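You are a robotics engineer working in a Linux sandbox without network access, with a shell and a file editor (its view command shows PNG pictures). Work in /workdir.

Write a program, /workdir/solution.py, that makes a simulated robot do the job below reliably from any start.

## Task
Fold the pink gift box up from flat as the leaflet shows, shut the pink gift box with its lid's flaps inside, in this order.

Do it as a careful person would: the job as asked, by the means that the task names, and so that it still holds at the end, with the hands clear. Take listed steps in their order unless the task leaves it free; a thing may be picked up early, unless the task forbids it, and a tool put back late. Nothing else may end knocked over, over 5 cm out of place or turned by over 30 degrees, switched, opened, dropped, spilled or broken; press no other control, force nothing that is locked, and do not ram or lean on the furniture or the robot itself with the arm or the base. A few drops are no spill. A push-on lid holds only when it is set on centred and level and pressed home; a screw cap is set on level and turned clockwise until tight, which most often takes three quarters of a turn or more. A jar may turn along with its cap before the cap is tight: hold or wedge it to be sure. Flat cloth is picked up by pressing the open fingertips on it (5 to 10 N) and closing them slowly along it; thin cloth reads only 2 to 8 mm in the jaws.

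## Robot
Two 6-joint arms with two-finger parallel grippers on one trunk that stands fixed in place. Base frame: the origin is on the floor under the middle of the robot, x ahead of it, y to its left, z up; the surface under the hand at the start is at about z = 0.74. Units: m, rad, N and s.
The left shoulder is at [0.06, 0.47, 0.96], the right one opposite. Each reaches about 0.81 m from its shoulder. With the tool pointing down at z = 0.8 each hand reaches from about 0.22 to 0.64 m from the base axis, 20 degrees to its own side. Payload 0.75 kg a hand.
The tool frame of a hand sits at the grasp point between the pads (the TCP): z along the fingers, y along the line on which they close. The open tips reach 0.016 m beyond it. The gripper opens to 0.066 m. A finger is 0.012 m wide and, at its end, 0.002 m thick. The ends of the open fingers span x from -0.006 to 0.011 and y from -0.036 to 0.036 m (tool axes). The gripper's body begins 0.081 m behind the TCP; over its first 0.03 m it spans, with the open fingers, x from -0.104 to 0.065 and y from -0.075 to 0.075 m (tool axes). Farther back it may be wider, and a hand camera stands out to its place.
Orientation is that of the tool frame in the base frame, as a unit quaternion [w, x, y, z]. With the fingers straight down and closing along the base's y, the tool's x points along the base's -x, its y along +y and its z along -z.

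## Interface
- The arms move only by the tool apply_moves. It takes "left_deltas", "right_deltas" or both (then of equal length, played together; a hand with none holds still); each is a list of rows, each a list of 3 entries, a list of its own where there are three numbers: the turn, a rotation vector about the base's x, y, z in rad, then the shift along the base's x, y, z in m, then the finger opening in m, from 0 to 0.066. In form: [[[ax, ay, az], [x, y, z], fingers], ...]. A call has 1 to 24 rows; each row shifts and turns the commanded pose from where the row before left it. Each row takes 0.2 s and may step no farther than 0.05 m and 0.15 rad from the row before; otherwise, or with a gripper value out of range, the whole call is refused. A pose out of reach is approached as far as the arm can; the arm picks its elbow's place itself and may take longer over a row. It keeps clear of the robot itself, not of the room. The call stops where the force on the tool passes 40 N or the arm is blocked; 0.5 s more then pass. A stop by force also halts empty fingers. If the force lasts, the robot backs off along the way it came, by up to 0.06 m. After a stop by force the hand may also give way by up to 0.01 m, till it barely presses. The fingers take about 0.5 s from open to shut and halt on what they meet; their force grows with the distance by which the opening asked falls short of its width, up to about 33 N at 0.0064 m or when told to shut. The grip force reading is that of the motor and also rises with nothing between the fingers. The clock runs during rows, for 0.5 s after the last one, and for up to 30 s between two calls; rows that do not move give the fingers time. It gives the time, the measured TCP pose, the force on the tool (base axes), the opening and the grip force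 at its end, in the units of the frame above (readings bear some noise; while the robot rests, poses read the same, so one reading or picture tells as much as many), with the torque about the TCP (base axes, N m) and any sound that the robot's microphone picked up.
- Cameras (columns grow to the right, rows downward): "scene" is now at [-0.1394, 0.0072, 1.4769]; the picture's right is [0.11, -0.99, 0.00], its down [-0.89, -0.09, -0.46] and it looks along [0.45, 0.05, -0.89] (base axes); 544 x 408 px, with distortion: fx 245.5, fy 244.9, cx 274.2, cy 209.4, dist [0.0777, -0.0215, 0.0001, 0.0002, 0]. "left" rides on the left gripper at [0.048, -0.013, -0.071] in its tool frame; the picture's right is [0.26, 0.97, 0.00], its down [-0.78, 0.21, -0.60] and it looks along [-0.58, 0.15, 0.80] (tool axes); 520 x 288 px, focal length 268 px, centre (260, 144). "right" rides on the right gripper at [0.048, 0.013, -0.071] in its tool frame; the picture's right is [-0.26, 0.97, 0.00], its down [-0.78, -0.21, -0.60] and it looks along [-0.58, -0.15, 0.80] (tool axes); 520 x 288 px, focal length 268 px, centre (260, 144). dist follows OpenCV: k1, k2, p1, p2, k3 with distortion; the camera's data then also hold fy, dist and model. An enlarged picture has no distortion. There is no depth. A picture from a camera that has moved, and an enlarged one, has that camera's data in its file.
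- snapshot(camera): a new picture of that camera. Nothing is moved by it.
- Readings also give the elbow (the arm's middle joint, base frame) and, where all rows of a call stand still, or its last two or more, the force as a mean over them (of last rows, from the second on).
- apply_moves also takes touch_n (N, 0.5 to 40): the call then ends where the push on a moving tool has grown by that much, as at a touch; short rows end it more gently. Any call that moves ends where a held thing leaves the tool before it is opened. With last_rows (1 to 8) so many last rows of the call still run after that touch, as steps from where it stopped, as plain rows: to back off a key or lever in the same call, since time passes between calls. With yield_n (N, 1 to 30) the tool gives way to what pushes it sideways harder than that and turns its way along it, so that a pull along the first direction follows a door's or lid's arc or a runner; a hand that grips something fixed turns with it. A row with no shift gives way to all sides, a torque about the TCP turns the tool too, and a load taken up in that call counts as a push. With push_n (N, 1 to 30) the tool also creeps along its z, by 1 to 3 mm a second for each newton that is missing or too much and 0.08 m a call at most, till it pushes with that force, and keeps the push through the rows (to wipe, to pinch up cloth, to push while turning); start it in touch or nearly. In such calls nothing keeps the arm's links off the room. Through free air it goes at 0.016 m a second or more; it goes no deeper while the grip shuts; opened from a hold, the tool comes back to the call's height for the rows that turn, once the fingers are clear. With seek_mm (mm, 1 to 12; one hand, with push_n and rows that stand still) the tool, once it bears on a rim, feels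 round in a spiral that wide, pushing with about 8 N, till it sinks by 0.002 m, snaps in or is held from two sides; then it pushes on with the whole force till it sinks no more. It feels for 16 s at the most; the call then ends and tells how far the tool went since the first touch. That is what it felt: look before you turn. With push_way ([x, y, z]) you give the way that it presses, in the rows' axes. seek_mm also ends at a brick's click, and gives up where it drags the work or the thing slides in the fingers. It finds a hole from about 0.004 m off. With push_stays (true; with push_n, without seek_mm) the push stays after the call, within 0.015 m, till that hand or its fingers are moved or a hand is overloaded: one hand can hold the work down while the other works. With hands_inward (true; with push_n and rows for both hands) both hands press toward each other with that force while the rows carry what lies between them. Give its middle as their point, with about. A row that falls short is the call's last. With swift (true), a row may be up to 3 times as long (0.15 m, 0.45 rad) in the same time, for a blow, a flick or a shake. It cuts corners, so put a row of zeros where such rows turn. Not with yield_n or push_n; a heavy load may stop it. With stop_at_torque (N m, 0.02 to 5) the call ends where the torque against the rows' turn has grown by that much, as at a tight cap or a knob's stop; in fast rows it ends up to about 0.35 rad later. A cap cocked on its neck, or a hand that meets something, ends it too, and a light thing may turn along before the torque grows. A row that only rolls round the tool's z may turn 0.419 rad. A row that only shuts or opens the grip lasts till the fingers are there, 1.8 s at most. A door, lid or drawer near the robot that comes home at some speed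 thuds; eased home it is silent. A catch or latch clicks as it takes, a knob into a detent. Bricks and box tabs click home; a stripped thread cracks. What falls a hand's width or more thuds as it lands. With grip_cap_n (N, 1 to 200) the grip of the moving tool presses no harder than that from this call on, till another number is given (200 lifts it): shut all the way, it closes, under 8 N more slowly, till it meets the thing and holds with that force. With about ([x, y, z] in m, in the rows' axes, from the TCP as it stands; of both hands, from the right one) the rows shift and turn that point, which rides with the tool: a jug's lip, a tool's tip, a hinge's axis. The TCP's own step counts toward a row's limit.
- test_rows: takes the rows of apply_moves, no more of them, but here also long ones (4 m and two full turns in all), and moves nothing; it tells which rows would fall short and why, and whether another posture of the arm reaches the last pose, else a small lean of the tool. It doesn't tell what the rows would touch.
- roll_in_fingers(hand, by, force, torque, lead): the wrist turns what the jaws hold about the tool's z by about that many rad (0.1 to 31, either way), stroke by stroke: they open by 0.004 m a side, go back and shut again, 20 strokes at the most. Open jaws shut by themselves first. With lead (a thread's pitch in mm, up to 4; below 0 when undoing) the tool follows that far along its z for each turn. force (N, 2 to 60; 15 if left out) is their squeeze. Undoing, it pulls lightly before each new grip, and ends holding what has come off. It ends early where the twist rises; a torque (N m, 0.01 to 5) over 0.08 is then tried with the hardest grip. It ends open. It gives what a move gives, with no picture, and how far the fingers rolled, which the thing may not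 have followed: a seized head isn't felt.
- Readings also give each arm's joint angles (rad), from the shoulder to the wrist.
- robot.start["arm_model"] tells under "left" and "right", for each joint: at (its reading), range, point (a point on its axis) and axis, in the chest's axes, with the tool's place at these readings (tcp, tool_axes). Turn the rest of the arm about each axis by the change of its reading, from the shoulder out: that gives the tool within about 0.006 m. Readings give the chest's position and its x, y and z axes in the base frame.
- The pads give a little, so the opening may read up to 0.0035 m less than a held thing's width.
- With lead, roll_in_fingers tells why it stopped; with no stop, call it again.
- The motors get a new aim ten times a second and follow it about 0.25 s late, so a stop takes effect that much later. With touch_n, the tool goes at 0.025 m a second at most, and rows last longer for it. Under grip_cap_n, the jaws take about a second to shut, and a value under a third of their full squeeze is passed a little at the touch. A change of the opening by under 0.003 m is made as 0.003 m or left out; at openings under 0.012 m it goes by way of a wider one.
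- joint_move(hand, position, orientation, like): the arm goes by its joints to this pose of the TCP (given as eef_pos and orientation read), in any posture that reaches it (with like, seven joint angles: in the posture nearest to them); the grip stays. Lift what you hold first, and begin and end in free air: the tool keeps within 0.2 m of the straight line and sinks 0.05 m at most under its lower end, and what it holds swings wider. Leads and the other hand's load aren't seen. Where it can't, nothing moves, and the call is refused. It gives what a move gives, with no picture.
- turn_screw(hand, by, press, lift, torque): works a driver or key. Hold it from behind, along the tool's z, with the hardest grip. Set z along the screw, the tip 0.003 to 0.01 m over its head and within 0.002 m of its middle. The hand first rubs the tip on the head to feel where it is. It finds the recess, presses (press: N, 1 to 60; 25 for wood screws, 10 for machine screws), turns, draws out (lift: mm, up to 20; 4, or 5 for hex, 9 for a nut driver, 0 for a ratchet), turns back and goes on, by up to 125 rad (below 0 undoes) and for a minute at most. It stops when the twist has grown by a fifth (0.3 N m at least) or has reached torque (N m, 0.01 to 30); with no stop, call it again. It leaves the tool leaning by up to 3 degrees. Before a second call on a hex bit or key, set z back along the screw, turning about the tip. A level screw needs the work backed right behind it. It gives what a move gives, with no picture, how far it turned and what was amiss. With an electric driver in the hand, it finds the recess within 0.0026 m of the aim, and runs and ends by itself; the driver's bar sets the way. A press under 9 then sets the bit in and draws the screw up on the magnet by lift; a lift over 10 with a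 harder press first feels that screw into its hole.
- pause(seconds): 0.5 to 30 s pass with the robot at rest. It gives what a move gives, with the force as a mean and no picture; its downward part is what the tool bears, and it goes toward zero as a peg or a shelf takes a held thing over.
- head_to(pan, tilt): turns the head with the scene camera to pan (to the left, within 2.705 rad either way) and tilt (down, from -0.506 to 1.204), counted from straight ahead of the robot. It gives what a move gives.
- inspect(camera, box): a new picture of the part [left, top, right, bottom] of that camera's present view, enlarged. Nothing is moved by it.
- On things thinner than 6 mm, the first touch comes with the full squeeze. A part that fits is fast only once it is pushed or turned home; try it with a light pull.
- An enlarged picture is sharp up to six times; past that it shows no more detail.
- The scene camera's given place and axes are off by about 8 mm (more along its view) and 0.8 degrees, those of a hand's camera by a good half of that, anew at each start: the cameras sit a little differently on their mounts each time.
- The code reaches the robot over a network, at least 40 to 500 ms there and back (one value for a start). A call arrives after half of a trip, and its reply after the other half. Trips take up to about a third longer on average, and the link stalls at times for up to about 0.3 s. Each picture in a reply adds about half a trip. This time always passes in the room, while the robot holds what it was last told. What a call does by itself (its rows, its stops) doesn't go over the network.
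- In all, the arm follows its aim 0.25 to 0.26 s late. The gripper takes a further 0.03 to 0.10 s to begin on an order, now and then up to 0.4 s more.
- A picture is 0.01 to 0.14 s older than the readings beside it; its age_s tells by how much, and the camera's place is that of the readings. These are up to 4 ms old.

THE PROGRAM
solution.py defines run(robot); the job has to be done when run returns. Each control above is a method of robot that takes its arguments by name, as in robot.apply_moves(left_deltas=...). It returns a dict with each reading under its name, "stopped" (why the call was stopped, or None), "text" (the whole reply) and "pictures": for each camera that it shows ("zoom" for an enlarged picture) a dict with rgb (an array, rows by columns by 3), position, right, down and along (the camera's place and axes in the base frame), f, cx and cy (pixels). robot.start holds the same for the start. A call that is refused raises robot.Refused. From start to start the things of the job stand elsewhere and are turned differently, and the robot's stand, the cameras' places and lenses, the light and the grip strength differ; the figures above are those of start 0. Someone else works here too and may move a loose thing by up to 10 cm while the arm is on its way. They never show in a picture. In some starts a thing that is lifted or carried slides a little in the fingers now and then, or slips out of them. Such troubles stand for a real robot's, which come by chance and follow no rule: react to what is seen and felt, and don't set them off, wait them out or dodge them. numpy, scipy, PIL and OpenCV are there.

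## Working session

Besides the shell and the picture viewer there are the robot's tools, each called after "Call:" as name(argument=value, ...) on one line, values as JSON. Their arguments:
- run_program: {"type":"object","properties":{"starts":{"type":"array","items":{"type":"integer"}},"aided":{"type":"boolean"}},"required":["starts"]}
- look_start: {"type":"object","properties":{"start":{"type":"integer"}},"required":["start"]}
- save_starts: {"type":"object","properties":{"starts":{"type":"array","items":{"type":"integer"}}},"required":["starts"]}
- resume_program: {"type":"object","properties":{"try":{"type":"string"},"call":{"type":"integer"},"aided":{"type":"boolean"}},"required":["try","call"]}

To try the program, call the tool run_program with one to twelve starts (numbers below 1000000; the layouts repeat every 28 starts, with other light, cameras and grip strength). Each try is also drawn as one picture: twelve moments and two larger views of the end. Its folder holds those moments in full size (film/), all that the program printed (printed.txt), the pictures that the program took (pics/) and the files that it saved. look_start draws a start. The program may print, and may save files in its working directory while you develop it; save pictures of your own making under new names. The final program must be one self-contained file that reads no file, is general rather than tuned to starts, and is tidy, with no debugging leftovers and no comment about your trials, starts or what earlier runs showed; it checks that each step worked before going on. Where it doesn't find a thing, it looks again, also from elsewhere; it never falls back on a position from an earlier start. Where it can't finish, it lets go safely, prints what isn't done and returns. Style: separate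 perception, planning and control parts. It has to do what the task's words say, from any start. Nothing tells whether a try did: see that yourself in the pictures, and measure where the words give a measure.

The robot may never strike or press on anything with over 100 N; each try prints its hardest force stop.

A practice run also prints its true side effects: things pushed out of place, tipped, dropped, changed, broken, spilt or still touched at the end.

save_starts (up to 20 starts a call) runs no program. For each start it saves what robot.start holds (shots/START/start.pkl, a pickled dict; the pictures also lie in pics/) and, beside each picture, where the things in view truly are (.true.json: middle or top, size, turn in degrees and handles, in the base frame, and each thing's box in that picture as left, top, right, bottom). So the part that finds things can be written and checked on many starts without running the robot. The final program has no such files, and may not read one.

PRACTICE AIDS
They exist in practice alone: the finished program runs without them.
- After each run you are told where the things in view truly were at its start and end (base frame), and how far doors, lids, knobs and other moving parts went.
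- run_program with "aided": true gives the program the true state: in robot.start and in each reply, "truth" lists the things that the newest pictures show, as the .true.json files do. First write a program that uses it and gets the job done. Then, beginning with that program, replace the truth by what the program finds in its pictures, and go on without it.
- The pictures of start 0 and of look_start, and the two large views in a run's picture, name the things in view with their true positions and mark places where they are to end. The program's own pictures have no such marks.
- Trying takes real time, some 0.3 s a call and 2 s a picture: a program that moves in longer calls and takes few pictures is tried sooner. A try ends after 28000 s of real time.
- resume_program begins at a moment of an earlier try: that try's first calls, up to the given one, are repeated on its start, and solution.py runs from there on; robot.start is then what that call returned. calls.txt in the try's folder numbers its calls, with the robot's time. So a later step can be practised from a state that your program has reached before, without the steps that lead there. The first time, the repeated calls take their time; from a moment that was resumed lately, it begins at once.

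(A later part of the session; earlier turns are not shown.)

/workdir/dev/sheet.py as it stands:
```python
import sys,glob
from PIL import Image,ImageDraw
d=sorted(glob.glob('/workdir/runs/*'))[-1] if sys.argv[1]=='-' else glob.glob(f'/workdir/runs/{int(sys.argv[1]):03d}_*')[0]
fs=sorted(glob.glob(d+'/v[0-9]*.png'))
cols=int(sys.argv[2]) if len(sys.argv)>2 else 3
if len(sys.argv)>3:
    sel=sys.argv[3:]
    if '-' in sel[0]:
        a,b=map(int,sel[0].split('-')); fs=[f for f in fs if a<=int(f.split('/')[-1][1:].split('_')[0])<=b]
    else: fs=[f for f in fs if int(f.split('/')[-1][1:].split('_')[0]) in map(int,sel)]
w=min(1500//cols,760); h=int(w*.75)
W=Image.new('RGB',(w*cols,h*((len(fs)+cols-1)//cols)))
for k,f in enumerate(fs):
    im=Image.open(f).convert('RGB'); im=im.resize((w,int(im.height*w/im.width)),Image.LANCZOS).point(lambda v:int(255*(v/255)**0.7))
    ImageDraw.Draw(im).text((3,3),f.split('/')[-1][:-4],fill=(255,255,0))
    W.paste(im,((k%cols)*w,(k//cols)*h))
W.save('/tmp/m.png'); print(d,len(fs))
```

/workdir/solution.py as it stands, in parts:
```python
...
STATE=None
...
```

```bash
cd /workdir; cat > dev/lib2.py <<'EOF'
import numpy as np, pickle, cv2, time
from scipy.spatial.transform import Rotation as Rot
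np.set_printoptions(precision=1,suppress=True,linewidth=200)
HANDS=('left','right')
SIGN={'left':np.array([-1,1,1,-1,1,-1.]),'right':np.ones(6)}
SH={'left':np.array([0.06,0.47,0.96]),'right':np.array([0.06,-0.47,0.96])}
LO=np.array([-3.05,-1.81,0.26,-3.0,-1.8,-3.0]); HI=np.array([3.05,1.21,3.1,3.0,2.17,3.0])
PLAY=np.array([0.003,0.0135,0.007,0,0,0])
def Ry(a): c,s=np.cos(a),np.sin(a); return np.array([[c,0,s],[0,1,0],[-s,0,c]])
def Rz(a): c,s=np.cos(a),np.sin(a); return np.array([[c,-s,0],[s,c,0],[0,0,1]])
def quatR(q): return Rot.from_quat([q[1],q[2],q[3],q[0]]).as_matrix()
def rv(R): return Rot.from_matrix(R).as_rotvec()
def Rv(v): return Rot.from_rotvec(np.asarray(v,float)).as_matrix()
def unit(v): v=np.asarray(v,float); return v/np.linalg.norm(v)
def frame(z,y):
    z=unit(z); y=np.asarray(y,float); y=unit(y-z*(y@z)); return np.c_[np.cross(y,z),y,z]
def wrap(a): return (a+np.pi)%(2*np.pi)-np.pi
rad=np.radians
DOWN=frame([0,0,-1],[0,1,0])
def fk(h,q,jac=False):
    R0=Rz(q[0]); R1=R0@Ry(q[1]); E=SH[h]+R1@[0.05955,0,0.3]; R2=R1@Ry(q[2]); W=E+R2@[0,0,0.3]
    R3=R2@Rz(q[3]); R4=R3@Ry(q[4]); R=R4@Rz(q[5]); p=W+R[:,2]*0.1998
    if not jac: return p,R
    ax=[R0[:,2],R0[:,1],R0[:,1],R2[:,2],R3[:,1],R[:,2]]; pt=[SH[h],SH[h],E,W,W,W]
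    return p,R,np.array([np.r_[np.cross(a,p-o),a] for a,o in zip(ax,pt)]).T
def ik(h,p,R,near):
    W=p-0.1998*R[:,2]-SH[h]; q0=np.arctan2(W[1],W[0]); r=np.hypot(W[0],W[1]); d=np.linalg.norm(W)
    L=np.hypot(0.05955,0.3); b=np.arctan2(0.05955,0.3)
    e=np.arccos(np.clip((d*d-L*L-0.09)/(2*L*0.3),-1,1)); q1=np.arctan2(r,W[2])-np.arctan2(0.3*np.sin(e),L+0.3*np.cos(e))-b; q2=e+b
    M=(Rz(q0)@Ry(q1+q2)).T@R
    q4=np.arccos(np.clip(M[2,2],-1,1)); q3=np.arctan2(M[1,2],M[0,2]); q5=np.arctan2(M[2,1],-M[2,0])
    c=[near+wrap(np.array(x)-near) for x in ([q0,q1,q2,q3,q4,q5],[q0,q1,q2,q3+np.pi,-q4,q5+np.pi])]
    return min(c,key=lambda q:np.abs(q-near).sum())
def ok(q): return bool(np.all(q>LO) and np.all(q<HI))
class Arm:
    def __init__(s,h,r):
        s.h=h; s.read(r); s.qc=s.q.copy(); s.s=np.zeros(6); s.b=np.zeros(6); s.w=0.066; s.qd=s.q.copy()
    def read(s,r):
        s.p=np.array(r[s.h+'_eef_pos']); s.R=quatR(r[s.h+'_orientation']); s.F=np.array(r[s.h+'_wrist_force']); s.width=r[s.h+'_gripper_width']
        s.q=ik(s.h,s.p,s.R,np.array(r[s.h+'_joint angles'])[[0,1,3,4,5,6]]*SIGN[s.h])
    def learn(s):
        s.b=s.q-s.qc+PLAY*s.s
    def row(s,qd,w):
        gap=qd-(s.qc-PLAY*s.s+s.b)
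        s.s=np.where(np.abs(gap)>0.0012,np.sign(gap),s.s)
        qc=qd-s.b+PLAY*s.s
        (p0,R0),(p1,R1)=fk(s.h,s.qc),fk(s.h,qc)
        s.qc=qc; s.qd=qd; s.w=w
        return rv(R1@R0.T),p1-p0,w
    def tip(s,side): return s.p+0.016*s.R[:,2]+side*s.width/2*s.R[:,1]
class Ctl:
    def __init__(s,robot,state=None):
        s.robot=robot; s.r=robot.start; s.log=[]; s.n=0; s.out=open('out.txt','w')
        s.arm={h:Arm(h,s.r) for h in HANDS}; s.mem={}
        if state:
            s.n=state['n']; s.mem=state.get('mem',{})
            for h in HANDS: s.arm[h].__dict__.update({k:(np.array(v) if isinstance(v,list) else v) for k,v in state['cmd'][h].items()})
    def say(s,*a): print(s.n,*a,file=s.out,flush=True)
    def call(s,name,**k):
        r=getattr(s.robot,name)(**k); s.n+=1
        if 'left_eef_pos' in r:
            s.r=r
            for a in s.arm.values(): a.read(r)
        s.last=r
        s.log.append(dict(n=s.n,name=name,args=k,r={a:b for a,b in r.items() if a!='pictures'},cmd=None)); s.note()
        for l in r['text'].split('\n'):
            if any(w in l for w in ('reach','sound','heard','click','stopp','short','block','thud')): s.say('!!',l)
        return r
    def note(s):
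        s.log[-1]['cmd']={h:{k:(getattr(a,k).tolist() if k!='w' else a.w) for k in ('qc','s','b','w','qd')} for h,a in s.arm.items()}; s.log[-1]['mem']=dict(s.mem)
    def save(s): pickle.dump(s.log,open('log.pkl','wb'))
    def show(s,h,tag='',side=0):
        a=s.arm[h]; p,R=fk(h,a.qd)
        s.say(tag,h[0],'tip',s.local(a.tip(side)),'err',(a.p-p)*1000,'rot',np.degrees(rv(a.R@R.T)),'F',a.F,'w %.1f'%(a.width*1000),s.r.get('stopped') or '')
    def P(s,x,y,z):
        B=s.mem['box']; return np.array([B[0],B[1],0.74])+Rz(B[2])@np.array([x,y,z])/1000
    def V(s,*v): return Rz(s.mem['box'][2])@np.array(v,float)
    def local(s,p):
        B=s.mem['box']; return Rz(B[2]).T@(p-[B[0],B[1],0.74])*1000
    def go(s,step=0.035,turn=0.11,wait=0,free=(),joint=False,**kw):
        paths={h:kw.pop(h) for h in HANDS if h in kw}
        paths={h:(p if isinstance(p,list) else [p]) for h,p in paths.items()}
        cur={h:(s.arm[h].qd,s.arm[h].w) for h in paths}; qs={h:[] for h in paths}
        for i in range(max(len(p) for p in paths.values())):
            seg={}
            for h,p in paths.items():
                w=p[min(i,len(p)-1)]; w=list(w)+[None]*(3-len(w)); p0,R0=fk(h,cur[h][0])
                seg[h]=(p0,R0,p0 if w[0] is None else np.array(w[0],float),R0 if w[1] is None else w[1],cur[h][1] if w[2] is None else w[2])
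            if joint:
                goal={}
                for h,(p0,R0,p1,R1,w) in seg.items():
                    c=[wrap(ik(h,p1,R1,np.array([0,0.4,1.6,a,b,0]))) for a,b in ((0,1),(0,-1),(2,1),(-2,1),(2,-1),(-2,-1))]
                    c=[q for q in c if ok(q)]
                    if not c: raise ValueError(f'{h} unreachable {p1} {wrap(ik(h,p1,R1,cur[h][0]))}')
                    goal[h]=min(c,key=lambda q:np.abs(q-cur[h][0]).sum()+3*(q[4]<0)+abs(q[3]))
                n=1
                for h in paths:
                    T=[fk(h,cur[h][0]+(goal[h]-cur[h][0])*k/20) for k in range(21)]
                    n=max(n,int(np.ceil(20*max(max(np.linalg.norm(a[0]-b[0])/step,np.linalg.norm(rv(a[1]@b[1].T))/turn) for a,b in zip(T,T[1:])))),int(np.abs(goal[h]-cur[h][0]).max()/0.2))
                for h in paths:
                    qs[h]+=[(cur[h][0]+(goal[h]-cur[h][0])*k/n,seg[h][4]) for k in range(1,n+1)]; cur[h]=qs[h][-1]
                continue
            n=max(1,*[int(np.ceil(max(np.linalg.norm(g[2]-g[0])/step,np.linalg.norm(rv(g[3]@g[1].T))/turn)-1e-6)) for g in seg.values()])
            for h,(p0,R0,p1,R1,w) in seg.items():
                d=rv(R1@R0.T)
                for k in range(1,n+1):
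                    q=ik(h,p0+(p1-p0)*k/n,Rv(d*k/n)@R0,cur[h][0])
                    if not ok(q): raise ValueError(f'{h} limit {q} at {p1}')
                    cur[h]=(q,w); qs[h].append(cur[h])
        rows={h:[] for h in paths}
        for k in range(len(next(iter(qs.values())))):
            rr={h:s.arm[h].row(*qs[h][k]) for h in paths}
            m=int(np.ceil(max(1e-6,*[max(np.linalg.norm(r[0])/0.145,np.linalg.norm(r[1])/0.048) for r in rr.values()])))
            for h,r in rr.items(): rows[h]+=[[(r[0]/m).tolist(),(r[1]/m).tolist(),float(r[2])]]*m
        for h in paths: rows[h]+=[[[0,0,0],[0,0,0],float(s.arm[h].w)]]*wait
        for a in range(0,len(next(iter(rows.values()))),24):
            r=s.call('apply_moves',**{h+'_deltas':v[a:a+24] for h,v in rows.items()},**kw)
            if r['stopped']: s.say('STOPPED',r['stopped']); break
        for h in (paths if free is True else free): s.arm[h].learn()
        s.note()
        return r
    def snap(s,cam): return s.call('snapshot',camera=cam)['pictures'][cam]
    def truth(s): return {x['name'].replace('pink gift box','').strip():x for x in (s.last.get('truth') or [])}
    def zoom(s,P,half=0.15,tag=''):
        p=s.scene
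        d=np.array(P)-p['position']; z=d@p['along']
        u,v=p['cx']+p['f']*(d@p['right'])/z, p['cy']+p['f']*(d@p['down'])/z; k=p['f']*half/z
        r=s.call('inspect',camera='scene',box=[int(u-k),int(v-k*.75),int(u+k),int(v+k*.75)])
        s.keep(r['pictures']['zoom'],'z'+tag); s.angles(tag)
    def keep(s,p,tag):
        s.log[-1]['pic']=p; s.log[-1]['tag']=tag; cv2.imwrite(f'v{s.n:03d}_{tag}.png',p['rgb'][...,::-1])
    def hand(s,h,tag=''):
        p=s.snap(h); s.keep(p,h[0]+tag); s.angles(tag)
    def angles(s,tag=''):
        t=s.truth(); ab=lambda n:''.join(w[0] for w in n.split()).upper() if ' ' in n else n
        s.say(tag,'box',*((t['']['centre'],t['']['yaw'],t[''].get('tilt')) if '' in t else ()),' '.join(f"{ab(n)}={x['now']:.0f}" for n,x in sorted(t.items()) if 'now' in x and abs(x['now'])>0.6))
    def locate(s):
        t=s.truth(); c=np.array(t['']['centre']); a=[]
        for n,off in (('left side',np.pi),('right side',0),('back wall',np.pi/2),('front wall',-np.pi/2)):
            if n in t: d=np.array(t[n]['pivot'])-c; a.append(np.exp(1j*(np.arctan2(d[1],d[0])-off)))
        s.mem['box']=[float(c[0]),float(c[1]),float(np.angle(sum(a)))]; s.note()
def tipto(tip,R,w=0.066,side=0):
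    return (np.asarray(tip,float)-0.016*R[:,2]-side*w/2*R[:,1],R,w)
def run(robot):
    c=Ctl(robot,STATE)
    try:
        if STATE is None: c.call('head_to',pan=0,tilt=0.9)
        c.scene=c.snap('scene')
        if STATE is None: c.locate()
        main(c)
    except Exception:
        import traceback; c.say(traceback.format_exc()[-600:])
    finally: c.save()
EOF
cat > dev/build.py <<'EOF'
import sys,pickle
lib,exp=sys.argv[1:3]
st=None
if len(sys.argv)>3:
    import glob
    d=glob.glob(f'/workdir/runs/{int(sys.argv[3]):03d}_*')[0]; n=int(sys.argv[4])
    e=[x for x in pickle.load(open(d+'/log.pkl','rb')) if x['n']==n][0]
    st=dict(n=n,cmd=e['cmd'],mem=e.get('mem',{}))
open('/workdir/solution.py','w').write(open(lib).read()+f'\nSTATE={st!r}\n'+open(exp).read())
EOF
cat > dev/o <<'EOF'
#!/bin/bash
cat $(ls -d /workdir/runs/* | tail -1)/out.txt | sed 's/  */ /g;s/\[ /[/g;s/ \]/]/g'
EOF
chmod +x dev/o
cat > dev/e5.py <<'EOF'
def main(c):
    P,V=c.P,c.V
    RL=frame([0.2,-0.55,-1],[1,0.3,0])
    t=rad(35); RR=frame(V(np.sin(t),0.3,-np.cos(t)),V(-1,0,0))
    RR=frame(V(np.sin(t),0,-np.cos(t)),V(-1,0,0))
    c.go(left=tipto(P(0,20,60),RL),right=tipto(P(-150,-55,60),RR,0.066,1),joint=True,free=True); c.show('left'); c.show('right','',1)
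    c.go(left=tipto(P(0,20,12),RL),right=tipto(P(-147,-55,10),RR,0.066,1),free=True); c.show('left'); c.show('right','',1)
    c.go(left=tipto(P(0,20,-9),RL),step=0.005); c.show('left')
    for z in (4,2,0,-2,-4):
        c.go(right=tipto(P(-147,-55,z),RR,0.066,1)); c.show('right','',1)
    z0=c.local(c.arm['right'].tip(1))[2]
    c.hand('right'); c.locate()
    for x in (-146,-142,-138,-134,-130,-126):
        c.go(right=tipto(P(x,-55,z0+0.3),RR,0.066,1)); c.show('right','',1)
    c.hand('right')
    for a in (5,10,15,20,30,40,50,60,75,90):
        r=35
        c.go(right=tipto(P(-91.5-r*np.cos(rad(a)),-55,z0+r*np.sin(rad(a))),RR,0.066,1),step=0.004); c.show('right','',1)
        if a in (10,20,40,60,90): c.hand('right')
EOF
python3 dev/build.py dev/lib2.py dev/e5.py
```

```text
(no output)
```

Call:
run_program(starts=[0], aided=true)

```text
start 0: the program ran to its end; ended at 34 s after 33 calls; force stops 0; side effects: gift box is still touched; picture: runs/008_start0/film.png
truly, at the start (base frame, m): pink gift box middle [0.471, 0.002, 0.741], turned -1.0 degrees; pink gift box left front ear middle [0.356, -0.096, 0.741], turned to -0.0 degrees (shut 90.0, open 0.0); pink gift box inner wall middle [0.468, -0.146, 0.741], turned to 0.0 degrees (shut 90.0, open 0.0); pink gift box wall top middle [0.468, -0.122, 0.741], turned to -0.0 degrees (shut 90.0, open 0.0); pink gift box left back ear middle [0.36, 0.102, 0.741], turned to 0.0 degrees (shut 90.0, open 0.0); pink gift box front wall middle [0.469, -0.097, 0.741], turned to -0.0 degrees (shut 90.0, open 0.0); pink gift box left lid wing middle [0.372, 0.198, 0.741], turned to 0.0 degrees (shut 90.0, open 0.0); pink gift box left side middle [0.358, 0.004, 0.741], turned to 0.0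 degrees (shut 90.0, open 0.0); pink gift box back wall middle [0.473, 0.1, 0.741], turned to -0.0 degrees (shut 90.0, open 0.0); pink gift box lid middle [0.475, 0.193, 0.741], turned to 0.0 degrees (shut 90.0, open 0.0); pink gift box right front ear middle [0.582, -0.101, 0.741], turned to -0.0 degrees (shut 90.0, open 0.0); pink gift box lid flap middle [0.477, 0.281, 0.741], turned to 0.0 degrees (shut 90.0, open 0.0); pink gift box right side middle [0.584, -0.001, 0.741], turned to 0.0 degrees (shut 90.0, open 0.0); pink gift box right back ear middle [0.586, 0.097, 0.741], turned to 0.0 degrees (shut 90.0, open 0.0); pink gift box right lid wing middle [0.579, 0.193, 0.741], turned to 0.0 degrees (shut 90.0, open 0.0); leaflet middle [0.743, -0.09, 0.873], turned -89.0 degrees
truly, at the end (base frame, m): pink gift box middle [0.483, -0.003, 0.741], turned 1.0 degrees; pink gift box back wall middle [0.481, 0.095, 0.741], turned to 0.1 degrees (shut 90.0, open 0.0); pink gift box left front ear middle [0.373, -0.106, 0.742], turned to 0.0 degrees (shut 90.0, open 0.0); pink gift box left side middle [0.37, -0.006, 0.741], turned to 0.0 degrees (shut 90.0, open 0.0); pink gift box front wall middle [0.486, -0.101, 0.742], turned to 0.0 degrees (shut 90.0, open 0.0); pink gift box wall top middle [0.487, -0.126, 0.742], turned to 0.0 degrees (shut 90.0, open 0.0); pink gift box right side middle [0.597, 0.0, 0.742], turned to 0.1 degrees (shut 90.0, open 0.0); pink gift box inner wall middle [0.487, -0.151, 0.742], turned to -0.0 degrees (shut 90.0, open 0.0); pink gift box left back ear middle [0.368, 0.091, 0.742], turned to 0.2 degrees (shut 90.0, open 0.0); pink gift box right back ear middle [0.594, 0.097, 0.742], turned to 0.2 degrees (shut 90.0, open 0.0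); pink gift box lid middle [0.479, 0.188, 0.742], turned to -0.1 degrees (shut 90.0, open 0.0); pink gift box right front ear middle [0.599, -0.101, 0.742], turned to 0.0 degrees (shut 90.0, open 0.0); pink gift box left lid wing middle [0.375, 0.188, 0.742], turned to 0.0 degrees (shut 90.0, open 0.0); pink gift box right lid wing middle [0.582, 0.193, 0.742], turned to -0.0 degrees (shut 90.0, open 0.0); pink gift box lid flap middle [0.476, 0.277, 0.742], turned to 0.0 degrees (shut 90.0, open 0.0); leaflet middle [0.743, -0.09, 0.873], turned -89.0 degrees
truly, parts that move: pink gift box left front ear turns from 90 (shut) to 0 (open) degrees: -0 at the start, -0 to 0.1 on the way, 0 at the end; pink gift box inner wall turns from 90 (shut) to 0 (open) degrees: 0 at the start, 0 to 0 on the way, -0 at the end; pink gift box wall top turns from 90 (shut) to 0 (open) degrees: -0 at the start, -0 to -0 on the way, 0 at the end; pink gift box left back ear turns from 90 (shut) to 0 (open) degrees: 0 at the start, 0 to 0.2 on the way, 0.2 at the end; pink gift box front wall turns from 90 (shut) to 0 (open) degrees: -0 at the start, -0 to 0.1 on the way, 0 at the end; pink gift box left lid wing turns from 90 (shut) to 0 (open) degrees: 0 at the start, 0 to 0 on the way, 0 at the end; pink gift box left side turns from 90 (shut) to 0 (open) degrees: 0 at the start, 0 to 0.3 on the way, 0 at the end; pink gift box back wall turns from 90 (shut) to 0 (open) degrees: -0 at the start, -0 to 0.1 on the way, 0.1 at the end
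```

```bash
cd /workdir; dev/o
```

```text
3 l tip [-3.8 24.6 52.8] err [-3.1 4.6 -7.1] rot [0.4 2. -0.4] F [-3.5 2.7 2.2] w 65.9 
3 r tip [-152.9 -57.6 57.8] err [-2. -2.3 -2.8] rot [-0.5 1.8 -0.2] F [0. 1.8 4.1] w 65.9 
4 l tip [-1.8 17.9 12.1] err [-1.8 -2. 0.1] rot [-0.1 0. -0.3] F [-6.4 6. 4.8] w 65.9 
4 r tip [-146.6 -54.8 12.4] err [0.3 0.3 2.5] rot [0.2 -0.2 0.6] F [-2.2 -3.5 2.8] w 65.9 
5 l tip [6.2 12.9 10.3] err [5.8 -6.9 19.] rot [-1.8 -0.7 0.6] F [-8.7 8.3 18.5] w 65.9 
6 r tip [-146.7 -56. 3.6] err [0.2 -0.9 -0.4] rot [-0. -0.1 0.3] F [-1.8 -4.9 2.5] w 65.9 
7 r tip [-146.5 -56.6 1.] err [0.3 -1.4 -0.9] rot [-0.2 -0.2 0.3] F [-1.1 -3.4 4.] w 65.9 
8 r tip [-146.4 -57. -0.6] err [0.4 -1.9 -0.5] rot [-0.1 -0.2 0.1] F [-2.6 -5.1 5.6] w 65.9 
9 r tip [-146.3 -57. -0.7] err [0.4 -1.7 1.4] rot [-0.3 -0.3 0.4] F [-5.2 -8.1 10.3] w 65.8 
10 r tip [-146.3 -56.9 -0.8] err [0.3 -1.4 3.3] rot [-0.5 -0.4 0.6] F [-5.7 -9.5 14.3] w 65.7 
11 box [0.479, -0.005, 0.741] -1.0 0 
12 r tip [-154.4 -49.6 -0.3] err [-8.5 5.5 0.2] rot [0.4 -0.2 0.8] F [1.8 10.1 -3.5] w 65.9 
13 r tip [-154.1 -50.3 -0.3] err [-12.1 5.3 0.1] rot [0.1 -0.1 1.6] F [-8.1 -7.5 7.1] w 65.9 
14 r tip [-152.9 -49.5 -0.5] err [-15. 6.7 0.] rot [-0.4 -0.1 2.4] F [-11.1 -11.3 10.6] w 65.9 
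15 r tip [-151.8 -48.9 -0.3] err [-17.8 7.5 0.1] rot [-0.6 -0. 2.8] F [-13.2 -12.7 14.5] w 65.9 
16 r tip [-149.2 -47.2 -0.4] err [-19.2 9.4 0.] rot [-0.6 0. 3.1] F [-9.5 -9.8 8.] w 65.9 
17 r tip [-147.3 -46.2 -0.4] err [-21.2 10.4 0.] rot [-0.7 0. 3.3] F [-13.6 -12.3 14.6] w 65.9 
18 box [0.479, -0.005, 0.741] -1.0 0 
19 r tip [-138.1 -50.7 -0.1] err [-11.5 4.9 -2.5] rot [-0. 0.3 1.5] F [-0.5 8.7 -4.3] w 65.9 
20 r tip [-137.8 -51.6 0.2] err [-11.5 4.1 -5.3] rot [-0.2 0.6 1.4] F [-0.5 8.6 -6.7] w 65.9 
21 box [0.483, -0.003, 0.741] 1.0 0 
22 r tip [-136.9 -53. 2.2] err [-11.2 2.7 -6.3] rot [-0.2 0.7 1.4] F [2.3 9.1 -7.2] w 65.9 
23 r tip [-124.8 -57.9 6.6] err [-0.3 -2.7 -4.7] rot [-0.3 0.3 0.2] F [0.4 0.6 -6.2] w 65.9 
24 box [0.483, -0.003, 0.741] 1.0 0 
25 r tip [-122.1 -56.3 11.1] err [-0.3 -1.1 -5.8] rot [-0.1 0.2 0.4] F [-0.1 0.1 -6.8] w 65.9 
26 r tip [-119.1 -57.7 16.6] err [-0.8 -2.5 -5.3] rot [-0.1 0.2 0.4] F [-1.2 -0.9 -6.2] w 65.9 
27 box [0.483, -0.003, 0.741] 1.0 0 
28 r tip [-114.7 -57.4 20.9] err [-0.7 -2.1 -5.3] rot [-0.2 0.2 0.3] F [-0.2 -1.3 -7.3] w 65.9 
29 r tip [-108.7 -57.4 24.8] err [0.3 -2.2 -4.9] rot [-0.2 0.2 0.3] F [0.9 -0.5 -6.2] w 65.9 
30 box [0.483, -0.003, 0.741] 1.0 0 
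31 r tip [-100.9 -57.2 29.7] err [-0.3 -2. -3.5] rot [-0.1 0.2 0.4] F [-1.4 -1. -5.8] w 65.9 
32 r tip [-92.6 -57.4 30.6] err [-1. -2.4 -3.8] rot [-0.1 0.3 -0.] F [-5.1 -8.9 1.4] w 65.9 
33 box [0.483, -0.003, 0.741] 1.0 0 
```

```bash
cd /workdir; python3 - <<'EOF'
s=open('dev/lib2.py').read()
s=s.replace("PLAY=np.array([0.003,0.0135,0.007,0,0,0])","PLAY=np.array([0.003,0.015,0.007,0,0,0]); KP=np.array([60,300,230,60,100,20.])")
s=s.replace("s.w=0.066; s.qd=s.q.copy()","s.w=0.066; s.qd=s.q.copy(); s.push=np.zeros(3); s.load=np.zeros(6)")
s=s.replace("s.b=s.q-s.qc+PLAY*s.s","s.b=s.q-s.qc+PLAY*s.s+s.load")
s=s.replace("""        gap=qd-(s.qc-PLAY*s.s+s.b)
        s.s=np.where(np.abs(gap)>0.0012,np.sign(gap),s.s)
        qc=qd-s.b+PLAY*s.s
""","""        load=fk(s.h,qd,True)[2][:3].T@s.push/KP
        gap=qd+load-(s.qc-PLAY*s.s+s.b)
        s.s=np.where(np.abs(gap)>0.0012,np.sign(gap),s.s)
        s.load=load; qc=qd+load-s.b+PLAY*s.s
""")
s=s.replace("('qc','s','b','w','qd')","('qc','s','b','w','qd','push','load')")
s=s.replace("def tipto(","""def lean(az,tilt,roll=0):
    \"\"\"tool leaning by tilt toward heading az (deg); roll 0: jaws level, camera underneath\"\"\"
    return Rz(rad(az))@Ry(-rad(tilt))@DOWN@Rz(rad(roll))
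def tipto(""")
open('dev/lib2.py','w').write(s)
EOF
cat > dev/e6.py <<'EOF'
def main(c):
    P,V=c.P,c.V; L,Rr=c.arm['left'],c.arm['right']
    RL=lean(-50,25); RR=lean(50,25)
    c.go(left=tipto(P(0,150,50),RL),right=tipto(P(0,-60,50),RR),joint=True,free=True); c.show('left'); c.show('right')
    c.go(left=tipto(P(0,150,15),RL),right=tipto(P(0,-60,15),RR),free=True); c.show('left'); c.show('right')
    c.go(left=tipto(P(0,150,4),RL),right=tipto(P(0,-60,4),RR),step=0.005); c.show('left'); c.show('right')
    for f in (5,10):
        L.push=np.array([0,0,-f]); Rr.push=np.array([0,0,-f]); c.go(left=(None,),right=(None,)); c.show('left'); c.show('right')
    c.zoom(P(0,50,30),0.3)
    for x in (-20,-40,-60):
        c.go(left=tipto(P(x,150,4),RL),right=tipto(P(x,-60,4),RR),step=0.007); c.show('left'); c.show('right'); c.hand('left')
    L.push=np.zeros(3); Rr.push=np.zeros(3)
    c.go(left=tipto(P(-60,150,50),RL),right=tipto(P(-60,-60,50),RR),step=0.01,free=True); c.show('left'); c.show('right')
    c.zoom(P(0,50,30),0.3); c.locate()
    RL=lean(-60,30); RR=lean(45,45,90)
    c.go(left=tipto(P(20,50,50),RL),right=tipto(P(-160,-50,50),RR,0),joint=True,free=True); c.show('left'); c.show('right')
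    c.go(left=tipto(P(20,50,15),RL),right=tipto(P(-160,-50,-10),RR,0),free=True); c.show('left'); c.show('right')
    c.go(left=tipto(P(20,50,4),RL),right=tipto(P(-122,-50,-10),RR,0),step=0.005)
    L.push=np.array([0,0,-12]); c.go(left=(None,)); c.show('left'); c.show('right'); c.hand('right')
    def arc(a,r=30): return tipto(P(-91.5-r*np.cos(rad(a)),-50,r*np.sin(rad(a))),RR,0)
    for a0,a1 in ((0,30),(30,60),(60,90)):
        c.go(right=[arc(a) for a in range(a0,a1+1,10)],step=0.008); c.show('right'); c.zoom(P(-50,0,30))
        c.go(right=[arc(a) for a in range(a1,-1,-10)],step=0.008); c.show('right'); c.zoom(P(-50,0,30))
EOF
python3 dev/build.py dev/lib2.py dev/e6.py
```

```text
(no output)
```

Call:
run_program(starts=[0], aided=true)

```text
start 0: the program ran to its end; ended at 44 s after 34 calls; force stops 0; side effects: none; picture: runs/009_start0/film.png
truly, at the start (base frame, m): pink gift box middle [0.471, 0.002, 0.741], turned -1.0 degrees; pink gift box left front ear middle [0.356, -0.096, 0.741], turned to -0.0 degrees (shut 90.0, open 0.0); pink gift box inner wall middle [0.468, -0.146, 0.741], turned to 0.0 degrees (shut 90.0, open 0.0); pink gift box wall top middle [0.468, -0.122, 0.741], turned to -0.0 degrees (shut 90.0, open 0.0); pink gift box left back ear middle [0.36, 0.102, 0.741], turned to 0.0 degrees (shut 90.0, open 0.0); pink gift box front wall middle [0.469, -0.097, 0.741], turned to -0.0 degrees (shut 90.0, open 0.0); pink gift box left lid wing middle [0.372, 0.198, 0.741], turned to 0.0 degrees (shut 90.0, open 0.0); pink gift box left side middle [0.358, 0.004, 0.741], turned to 0.0 degrees (shut 90.0, open 0.0); pink gift box back wall middle [0.473, 0.1, 0.741], turned to -0.0 degrees (shut 90.0,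 open 0.0); pink gift box lid middle [0.475, 0.193, 0.741], turned to 0.0 degrees (shut 90.0, open 0.0); pink gift box right front ear middle [0.582, -0.101, 0.741], turned to -0.0 degrees (shut 90.0, open 0.0); pink gift box lid flap middle [0.477, 0.281, 0.741], turned to 0.0 degrees (shut 90.0, open 0.0); pink gift box right side middle [0.584, -0.001, 0.741], turned to 0.0 degrees (shut 90.0, open 0.0); pink gift box right back ear middle [0.586, 0.097, 0.741], turned to 0.0 degrees (shut 90.0, open 0.0); pink gift box right lid wing middle [0.579, 0.193, 0.741], turned to 0.0 degrees (shut 90.0, open 0.0); leaflet middle [0.743, -0.09, 0.873], turned -89.0 degrees
truly, at the end (base frame, m): pink gift box middle [0.425, 0.004, 0.741], turned 1.0 degrees; pink gift box back wall middle [0.424, 0.102, 0.741], turned to 0.0 degrees (shut 90.0, open 0.0); pink gift box left front ear middle [0.313, -0.098, 0.742], turned to 0.0 degrees (shut 90.0, open 0.0); pink gift box left side middle [0.311, 0.002, 0.742], turned to 0.3 degrees (shut 90.0, open 0.0); pink gift box left back ear middle [0.311, 0.1, 0.742], turned to 0.0 degrees (shut 90.0, open 0.0); pink gift box right back ear middle [0.536, 0.103, 0.742], turned to 0.2 degrees (shut 90.0, open 0.0); pink gift box lid middle [0.422, 0.195, 0.742], turned to 0.0 degrees (shut 90.0, open 0.0); pink gift box right side middle [0.538, 0.005, 0.742], turned to 0.1 degrees (shut 90.0, open 0.0); pink gift box front wall middle [0.426, -0.095, 0.742], turned to 0.0 degrees (shut 90.0, open 0.0); pink gift box left lid wing middle [0.319, 0.197, 0.742], turned to 0.6 degrees (shut 90.0, open 0.0); pink gift box right lid wing middle [0.526, 0.199, 0.742], turned to 0.2 degrees (shut 90.0, open 0.0); pink gift box wall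 top middle [0.426, -0.12, 0.742], turned to -0.0 degrees (shut 90.0, open 0.0); pink gift box inner wall middle [0.426, -0.144, 0.742], turned to -0.0 degrees (shut 90.0, open 0.0); pink gift box right front ear middle [0.539, -0.095, 0.742], turned to 0.0 degrees (shut 90.0, open 0.0); pink gift box lid flap middle [0.421, 0.283, 0.742], turned to 0.0 degrees (shut 90.0, open 0.0); leaflet middle [0.743, -0.09, 0.873], turned -89.0 degrees
truly, parts that move: pink gift box left front ear turns from 90 (shut) to 0 (open) degrees: -0 at the start, -0 to -0 on the way, 0 at the end; pink gift box inner wall turns from 90 (shut) to 0 (open) degrees: 0 at the start, 0 to 0 on the way, -0 at the end; pink gift box wall top turns from 90 (shut) to 0 (open) degrees: -0 at the start, -0 to -0 on the way, -0 at the end; pink gift box left back ear turns from 90 (shut) to 0 (open) degrees: 0 at the start, 0 to 0 on the way, 0 at the end; pink gift box front wall turns from 90 (shut) to 0 (open) degrees: -0 at the start, -0 to -0 on the way, 0 at the end; pink gift box left lid wing turns from 90 (shut) to 0 (open) degrees: 0 at the start, 0 to 0.6 on the way, 0.6 at the end; pink gift box left side turns from 90 (shut) to 0 (open) degrees: 0 at the start, 0 to 0.3 on the way, 0.3 at the end; pink gift box back wall turns from 90 (shut) to 0 (open) degrees: -0 at the start, -0.1 to -0 on the way, 0 at the end
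```

```bash
cd /workdir; dev/o; python3 dev/sheet.py - 4
```

```text
3 l tip [-4.3 155.1 45.8] err [-3.8 5.3 -4.1] rot [-0.1 1.6 -0.2] F [0.6 -0.6 2.5] w 65.9 
3 r tip [-5.6 -62.9 44.1] err [-5.3 -2.7 -5.8] rot [-0.4 1.4 0.4] F [0.8 1.7 3.9] w 65.9 
4 l tip [-1.9 146.9 14.9] err [-1.8 -2.9 -0.1] rot [-0.2 0.4 -0.7] F [-6.1 4.2 4.6] w 65.9 
4 r tip [-1.2 -60.5 14.9] err [-1.1 -0.5 -0.1] rot [0.1 0.3 0.4] F [-7.9 -7.1 2.8] w 65.9 
5 l tip [1.7 150.2 7.1] err [1.6 0.2 3.1] rot [0. -0.3 0.1] F [0.1 0.5 8.4] w 65.9 
5 r tip [3.9 -57.8 11.5] err [3.8 2. 7.4] rot [0.7 -0.7 0.] F [-7. -9.9 11.7] w 65.9 
6 l tip [2.3 150.7 6.8] err [2.1 0.7 2.7] rot [-0.3 -0.4 0.7] F [0.6 1.8 14.7] w 65.9 
6 r tip [4.7 -57.6 11.1] err [4.6 2.1 7.] rot [1. -0.6 -0.6] F [4.2 3.6 16.2] w 65.8 
7 l tip [2.2 150.8 6.7] err [2. 0.8 2.6] rot [-0.6 -0.2 1.2] F [-3.4 3.8 19.7] w 65.9 
7 r tip [4.5 -58.1 11.] err [4.2 1.6 6.8] rot [1.5 -0.7 -1.6] F [7. 5. 18.8] w 65.9 
8 box [0.474, 0.004, 0.741] -1.0 0 
9 l tip [-18.5 151.8 6.9] err [1.4 1.8 2.8] rot [-0.5 -0.1 1.2] F [10.1 -4.9 1.5] w 65.8 
9 r tip [-10.5 -61.8 11.2] err [9.1 -2.1 7.1] rot [1.2 -0.5 -2.2] F [10. 6.9 7.] w 65.7 
10 box [0.46, 0.003, 0.741] 0.0 0 
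11 l tip [-37.2 152.3 6.8] err [2.6 2.2 2.8] rot [-0.3 -0.2 1.3] F [8.7 -3.8 1.2] w 65.7 
11 r tip [-27.7 -63.5 11.5] err [11.9 -3.9 7.3] rot [1.2 -0.6 -2.1] F [9.4 6.6 6.4] w 65.7 
12 box [0.444, 0.003, 0.741] 0.0 0 
13 l tip [-57.5 153. 6.7] err [2.4 2.9 2.7] rot [-0.3 -0.2 1.3] F [9. -4.8 0.8] w 65.7 
13 r tip [-46.9 -64.5 11.3] err [12.7 -4.9 7.2] rot [1. -0.6 -2.] F [7.7 5.6 7.4] w 65.7 
14 box [0.426, 0.003, 0.741] 1.0 0 
15 l tip [-58.2 144.9 53.2] err [1.4 -4.9 3.1] rot [-0.8 -0.9 -0.2] F [-0.3 -0.3 -6.5] w 65.9 
15 r tip [-57. -56.3 53.4] err [2.9 3.4 3.3] rot [0.8 -0.6 -0.2] F [0.3 0.8 -5.5] w 65.9 
16 box [0.425, 0.004, 0.741] 1.0 0 
18 !! right hand out of reach, approached as far as the arm can: row 15 (row 15: the arm would meet the robot's body; short by 0.005 m and 0.087 rad)
18 l tip [17.9 63. 44.9] err [-2.2 12.6 -5.] rot [1.1 0.9 1.5] F [-7. 5.9 2.6] w 65.9 
18 r tip [-129.6 -54.5 55.5] err [29.6 -2.9 5.7] rot [12.4 11.8 -25.4] F [3. 7.5 -5.8] w 0.0 
19 !! right hand out of reach, approached as far as the arm can: row 1 (row 1: the arm would meet the robot's body; short by 0.018 m and 0.14 rad)
19 l tip [17.6 62. 41.3] err [-2.5 11.6 26.4] rot [1.1 0.9 1.2] F [-6.6 5.5 3.6] w 65.9 
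19 r tip [-130.5 -54.1 55.3] err [28.6 -2.6 65.4] rot [12.5 11.7 -25.2] F [3.3 6.7 -5.7] w 0.0 
20 !! right hand out of reach, approached as far as the arm can: row 1 (row 1: the arm would meet the robot's body; short by 0.028 m and 0.14 rad)
21 l tip [9.4 67.9 16.1] err [-10.3 17.1 12.5] rot [2.6 2.2 0.7] F [1.3 -1.2 2.2] w 65.9 
21 r tip [-130.6 -54.3 55.4] err [-9.5 -3.1 65.5] rot [12.5 11.7 -25.2] F [2.9 7. -5.9] w 0.0 
22 box [0.425, 0.004, 0.741] 1.0 0 
23 r tip [-117.7 -50.2 85.7] err [-1.9 1.1 70.3] rot [13. 8.3 -24.9] F [-0.1 0. -5.6] w 0.0 
24 box [0.425, 0.004, 0.741] 1.0 0 
25 r tip [-126.9 -49.1 76.7] err [-6.7 2. 76.4] rot [13.6 9.8 -24.9] F [-1. -1.6 2.2] w 0.0 
26 box [0.425, 0.004, 0.741] 1.0 0 
27 r tip [-97.9 -39.9 103.] err [6.5 11.3 76.1] rot [14.4 6.5 -24.9] F [-1.6 -2.5 -0.7] w 0.0 
28 box [0.425, 0.004, 0.741] 1.0 0 
29 r tip [-128. -49. 75.7] err [-7.7 2.1 75.5] rot [13.5 10.1 -24.7] F [0. -1.2 2.2] w 0.0 
30 box [0.425, 0.004, 0.741] 1.0 0 
31 r tip [-81.2 -45.4 99.6] err [8. 6.3 68.8] rot [13.4 5.4 -25.6] F [-2. -5.4 2.9] w 0.0 
32 box [0.425, 0.004, 0.741] 1.0 0 
33 r tip [-126. -47.5 78.3] err [-5.8 3.5 78.] rot [13.9 10. -24.7] F [0.8 2.2 3.2] w 0.0 
34 box [0.425, 0.004, 0.741] 1.0 0 
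/workdir/runs/009_start0 12
```

View /tmp/m.png

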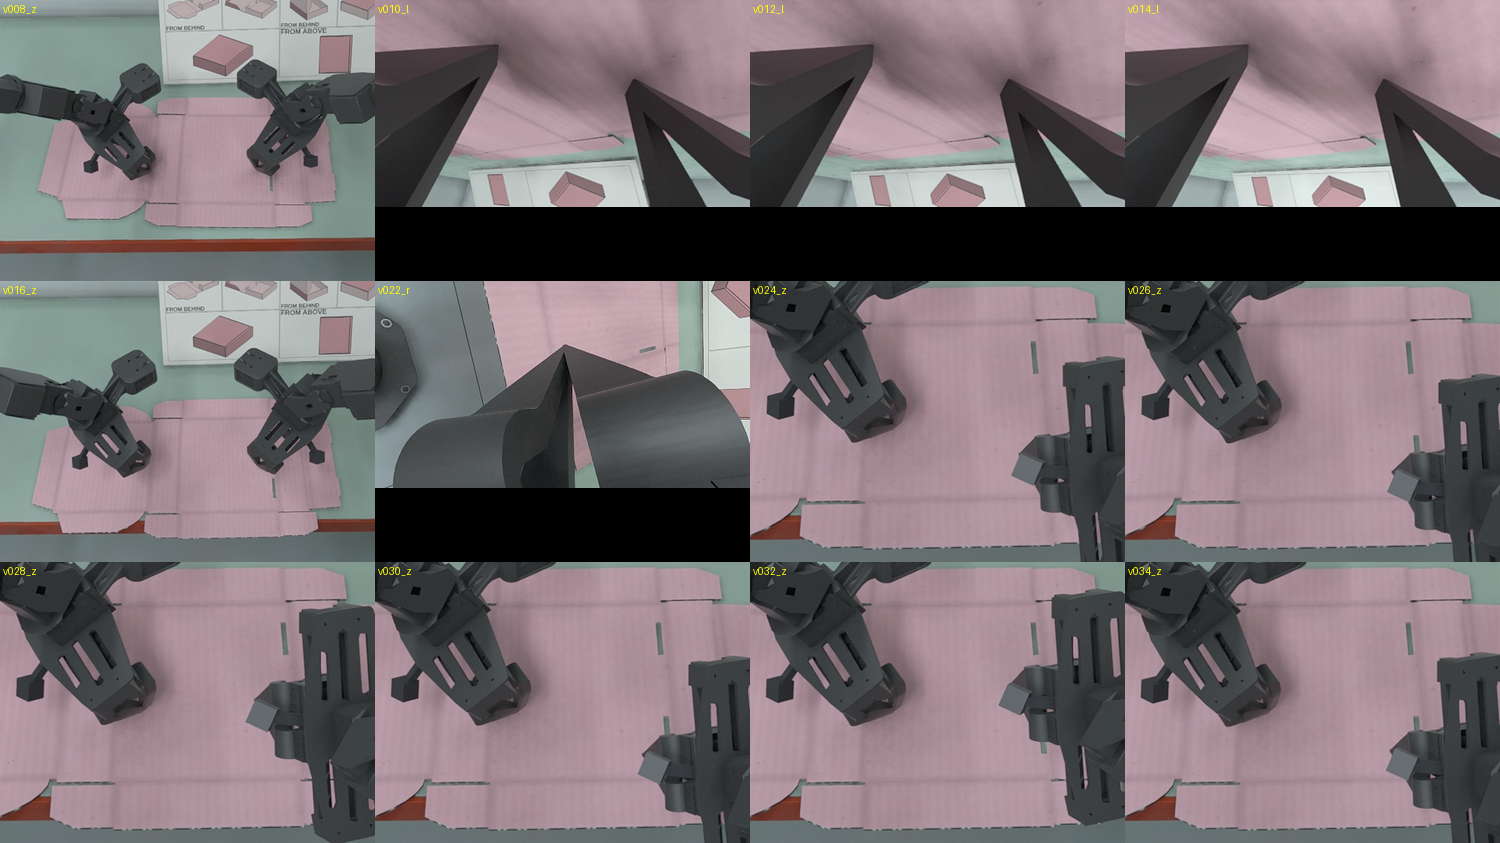

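```bash
cd /workdir; cat > dev/e7.py <<'EOF'
def main(c):
    P,V=c.P,c.V; L,Rr=c.arm['left'],c.arm['right']; c.locate()
    RL=lean(-60,30); RR=lean(60,40,0)
    c.go(left=tipto(P(20,50,50),RL),right=tipto(P(-160,-50,50),RR,0),joint=True,free=True); c.show('left'); c.show('right')
    c.go(left=tipto(P(20,50,20),RL),right=tipto(P(-160,-50,-15),RR,0),free=True); c.show('left'); c.show('right')
    c.go(left=tipto(P(20,50,7),RL),right=tipto(P(-128,-50,-15),RR,0),step=0.005)
    L.push=np.array([0,0,-12]); c.go(left=(None,)); c.show('left'); c.show('right'); c.hand('right')
    def arc(a,r=34): return tipto(P(-91.5-r*np.cos(rad(a)),-50,r*np.sin(rad(a))),RR,0)
    for a0,a1 in ((0,20),(0,40),(0,60),(0,90),(20,110),(40,130)):
        c.go(right=[arc(a) for a in range(a0,a1+1,10)],step=0.008); c.show('right'); c.zoom(P(-50,0,30))
        c.go(right=[arc(a) for a in range(a1,-1,-10)],step=0.008); c.zoom(P(-50,0,30))
    c.call('pause',seconds=20); c.hand('right')
EOF
python3 dev/build.py dev/lib2.py dev/e7.py 9 16
```

```text
(no output)
```

Call:
resume_program(try="runs/009_start0", call=16, aided=true)

```text
start 0: the program ran to its end; ended at 78 s after 32 calls; force stops 0; side effects: gift box is still touched; picture: runs/010_start0/film.png
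truly, at the start (base frame, m): pink gift box middle [0.471, 0.002, 0.741], turned -1.0 degrees; pink gift box left front ear middle [0.356, -0.096, 0.741], turned to -0.0 degrees (shut 90.0, open 0.0); pink gift box inner wall middle [0.468, -0.146, 0.741], turned to 0.0 degrees (shut 90.0, open 0.0); pink gift box wall top middle [0.468, -0.122, 0.741], turned to -0.0 degrees (shut 90.0, open 0.0); pink gift box left back ear middle [0.36, 0.102, 0.741], turned to 0.0 degrees (shut 90.0, open 0.0); pink gift box front wall middle [0.469, -0.097, 0.741], turned to -0.0 degrees (shut 90.0, open 0.0); pink gift box left lid wing middle [0.372, 0.198, 0.741], turned to 0.0 degrees (shut 90.0, open 0.0); pink gift box left side middle [0.358, 0.004, 0.741], turned to 0.0 degrees (shut 90.0, open 0.0); pink gift box back wall middle [0.473, 0.1, 0.741], turned to -0.0 degrees (shut 90.0, open 0.0); pink gift box lid middle [0.475, 0.193, 0.741], turned to 0.0 degrees (shut 90.0, open 0.0); pink gift box right front ear middle [0.582, -0.101, 0.741], turned to -0.0 degrees (shut 90.0, open 0.0); pink gift box lid flap middle [0.477, 0.281, 0.741], turned to 0.0 degrees (shut 90.0, open 0.0); pink gift box right side middle [0.584, -0.001, 0.741], turned to 0.0 degrees (shut 90.0, open 0.0); pink gift box right back ear middle [0.586, 0.097, 0.741], turned to 0.0 degrees (shut 90.0, open 0.0); pink gift box right lid wing middle [0.579, 0.193, 0.741], turned to 0.0 degrees (shut 90.0, open 0.0); leaflet middle [0.743, -0.09, 0.873], turned -89.0 degrees
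truly, at the end (base frame, m): pink gift box middle [0.425, 0.004, 0.741], turned 1.0 degrees; pink gift box back wall middle [0.424, 0.102, 0.741], turned to 0.0 degrees (shut 90.0, open 0.0); pink gift box left side middle [0.311, 0.002, 0.742], turned to 0.3 degrees (shut 90.0, open 0.0); pink gift box left front ear middle [0.313, -0.098, 0.742], turned to 0.0 degrees (shut 90.0, open 0.0); pink gift box left back ear middle [0.311, 0.1, 0.742], turned to 0.0 degrees (shut 90.0, open 0.0); pink gift box right back ear middle [0.536, 0.102, 0.742], turned to 0.2 degrees (shut 90.0, open 0.0); pink gift box lid middle [0.422, 0.195, 0.742], turned to -0.0 degrees (shut 90.0, open 0.0); pink gift box right side middle [0.538, 0.005, 0.742], turned to 0.1 degrees (shut 90.0, open 0.0); pink gift box left lid wing middle [0.319, 0.196, 0.742], turned to 0.5 degrees (shut 90.0, open 0.0); pink gift box front wall middle [0.426, -0.095, 0.742], turned to 0.0 degrees (shut 90.0, open 0.0); pink gift box right lid wing middle [0.526, 0.199, 0.742], turned to 0.2 degrees (shut 90.0, open 0.0); pink gift box wall top middle [0.426, -0.12, 0.742], turned to -0.0 degrees (shut 90.0, open 0.0); pink gift box inner wall middle [0.426, -0.144, 0.742], turned to -0.0 degrees (shut 90.0, open 0.0); pink gift box right front ear middle [0.539, -0.095, 0.742], turned to 0.0 degrees (shut 90.0, open 0.0); pink gift box lid flap middle [0.421, 0.283, 0.742], turned to 0.0 degrees (shut 90.0, open 0.0); leaflet middle [0.743, -0.09, 0.873], turned -89.0 degrees
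truly, parts that move: pink gift box left front ear turns from 90 (shut) to 0 (open) degrees: -0 at the start, -0 to -0 on the way, 0 at the end; pink gift box inner wall turns from 90 (shut) to 0 (open) degrees: 0 at the start, 0 to 0 on the way, -0 at the end; pink gift box wall top turns from 90 (shut) to 0 (open) degrees: -0 at the start, -0 to -0 on the way, -0 at the end; pink gift box left back ear turns from 90 (shut) to 0 (open) degrees: 0 at the start, 0 to 0 on the way, 0 at the end; pink gift box front wall turns from 90 (shut) to 0 (open) degrees: -0 at the start, -0 to -0 on the way, 0 at the end; pink gift box left lid wing turns from 90 (shut) to 0 (open) degrees: 0 at the start, 0 to 0.6 on the way, 0.5 at the end; pink gift box left side turns from 90 (shut) to 0 (open) degrees: 0 at the start, 0 to 0.3 on the way, 0.3 at the end; pink gift box back wall turns from 90 (shut) to 0 (open) degrees: -0 at the start, -0.1 to -0 on the way, 0 at the end
```

```bash
cd /workdir; dev/o; python3 dev/sheet.py - 5
```

```text
18 !! right hand out of reach, approached as far as the arm can: row 5 (row 5: the arm can't take that pose from this posture; short by 0.016 m and 0.035 rad)
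18 l tip [18. 70.1 47.3] err [-2.3 19.6 -2.5] rot [1.3 0.7 2.3] F [-6.1 6.5 1.7] w 65.9 
18 r tip [-130. -36.9 49.4] err [30.7 13.9 0.] rot [-2.2 4.2 -0.5] F [5.8 7.5 -4.7] w 0.0 
19 !! right hand out of reach, approached as far as the arm can: row 1 (row 1: the arm can't take that pose from this posture; short by 0.033 m and 0.07 rad)
19 l tip [16.1 61.8 38.5] err [-4. 11.5 18.6] rot [0.9 0.7 0.8] F [-6.3 6.1 3.2] w 65.9 
19 r tip [-130.5 -37.6 49.6] err [30.2 13.2 65.2] rot [-2.3 4.2 -0.7] F [4.9 8.2 -6.6] w 0.0 
20 !! right hand out of reach, approached as far as the arm can: row 1 (row 1: the arm can't take that pose from this posture; short by 0.032 m and 0.105 rad)
21 l tip [7.4 67.4 10.4] err [-12.3 16.7 3.8] rot [2.5 2.2 0.3] F [-0.2 0.6 2.9] w 65.9 
21 r tip [-132.7 -37.4 49.2] err [-3.9 13. 64.8] rot [-2.2 4.3 -0.4] F [3.3 6.3 -5.2] w 0.0 
22 box [0.425, 0.004, 0.741] 1.0 0 
23 r tip [-125.1 -36.1 74.5] err [-1.2 14.3 63.4] rot [-1.6 3.1 -0.3] F [0. 0. -5.5] w 0.0 
24 box [0.425, 0.004, 0.741] 1.0 0 
26 box [0.425, 0.004, 0.741] 1.0 0 
27 r tip [-121.5 -27.9 83.7] err [-3.6 22.4 62.4] rot [-1.7 2.8 0.1] F [-0.5 0.4 -7.] w 0.0 
28 box [0.425, 0.004, 0.741] 1.0 0 
30 box [0.425, 0.004, 0.741] 1.0 0 
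31 r tip [-119.7 -25.6 87.1] err [-10.3 24.8 58.4] rot [-2.6 3.8 1.6] F [-0.7 -0.4 -6.2] w 0.0 
32 box [0.425, 0.004, 0.741] 1.0 0 
34 box [0.425, 0.004, 0.741] 1.0 0 
35 r tip [-125. -34.6 82.] err [-31.1 16.1 49.4] rot [-5.8 8.4 4.2] F [-4.1 -5.4 1.7] w 0.0 
36 box [0.425, 0.004, 0.741] 1.0 0 
38 box [0.425, 0.004, 0.741] 1.0 0 
39 r tip [-128.9 -41.1 76.4] err [-45.6 10.1 46.4] rot [-8.6 11.7 5.6] F [-5.5 -6.5 1.9] w 0.0 
40 box [0.425, 0.004, 0.741] 1.0 0 
42 box [0.425, 0.004, 0.741] 1.0 0 
43 r tip [-128.9 -44.7 68.3] err [-55.1 6.8 44.4] rot [-10.3 13.8 6.9] F [-5.5 -6.6 2.5] w 0.0 
44 box [0.425, 0.004, 0.741] 1.0 0 
46 box [0.425, 0.004, 0.741] 1.0 0 
48 box [0.425, 0.004, 0.741] 1.0 0 
/workdir/runs/010_start0 14
```

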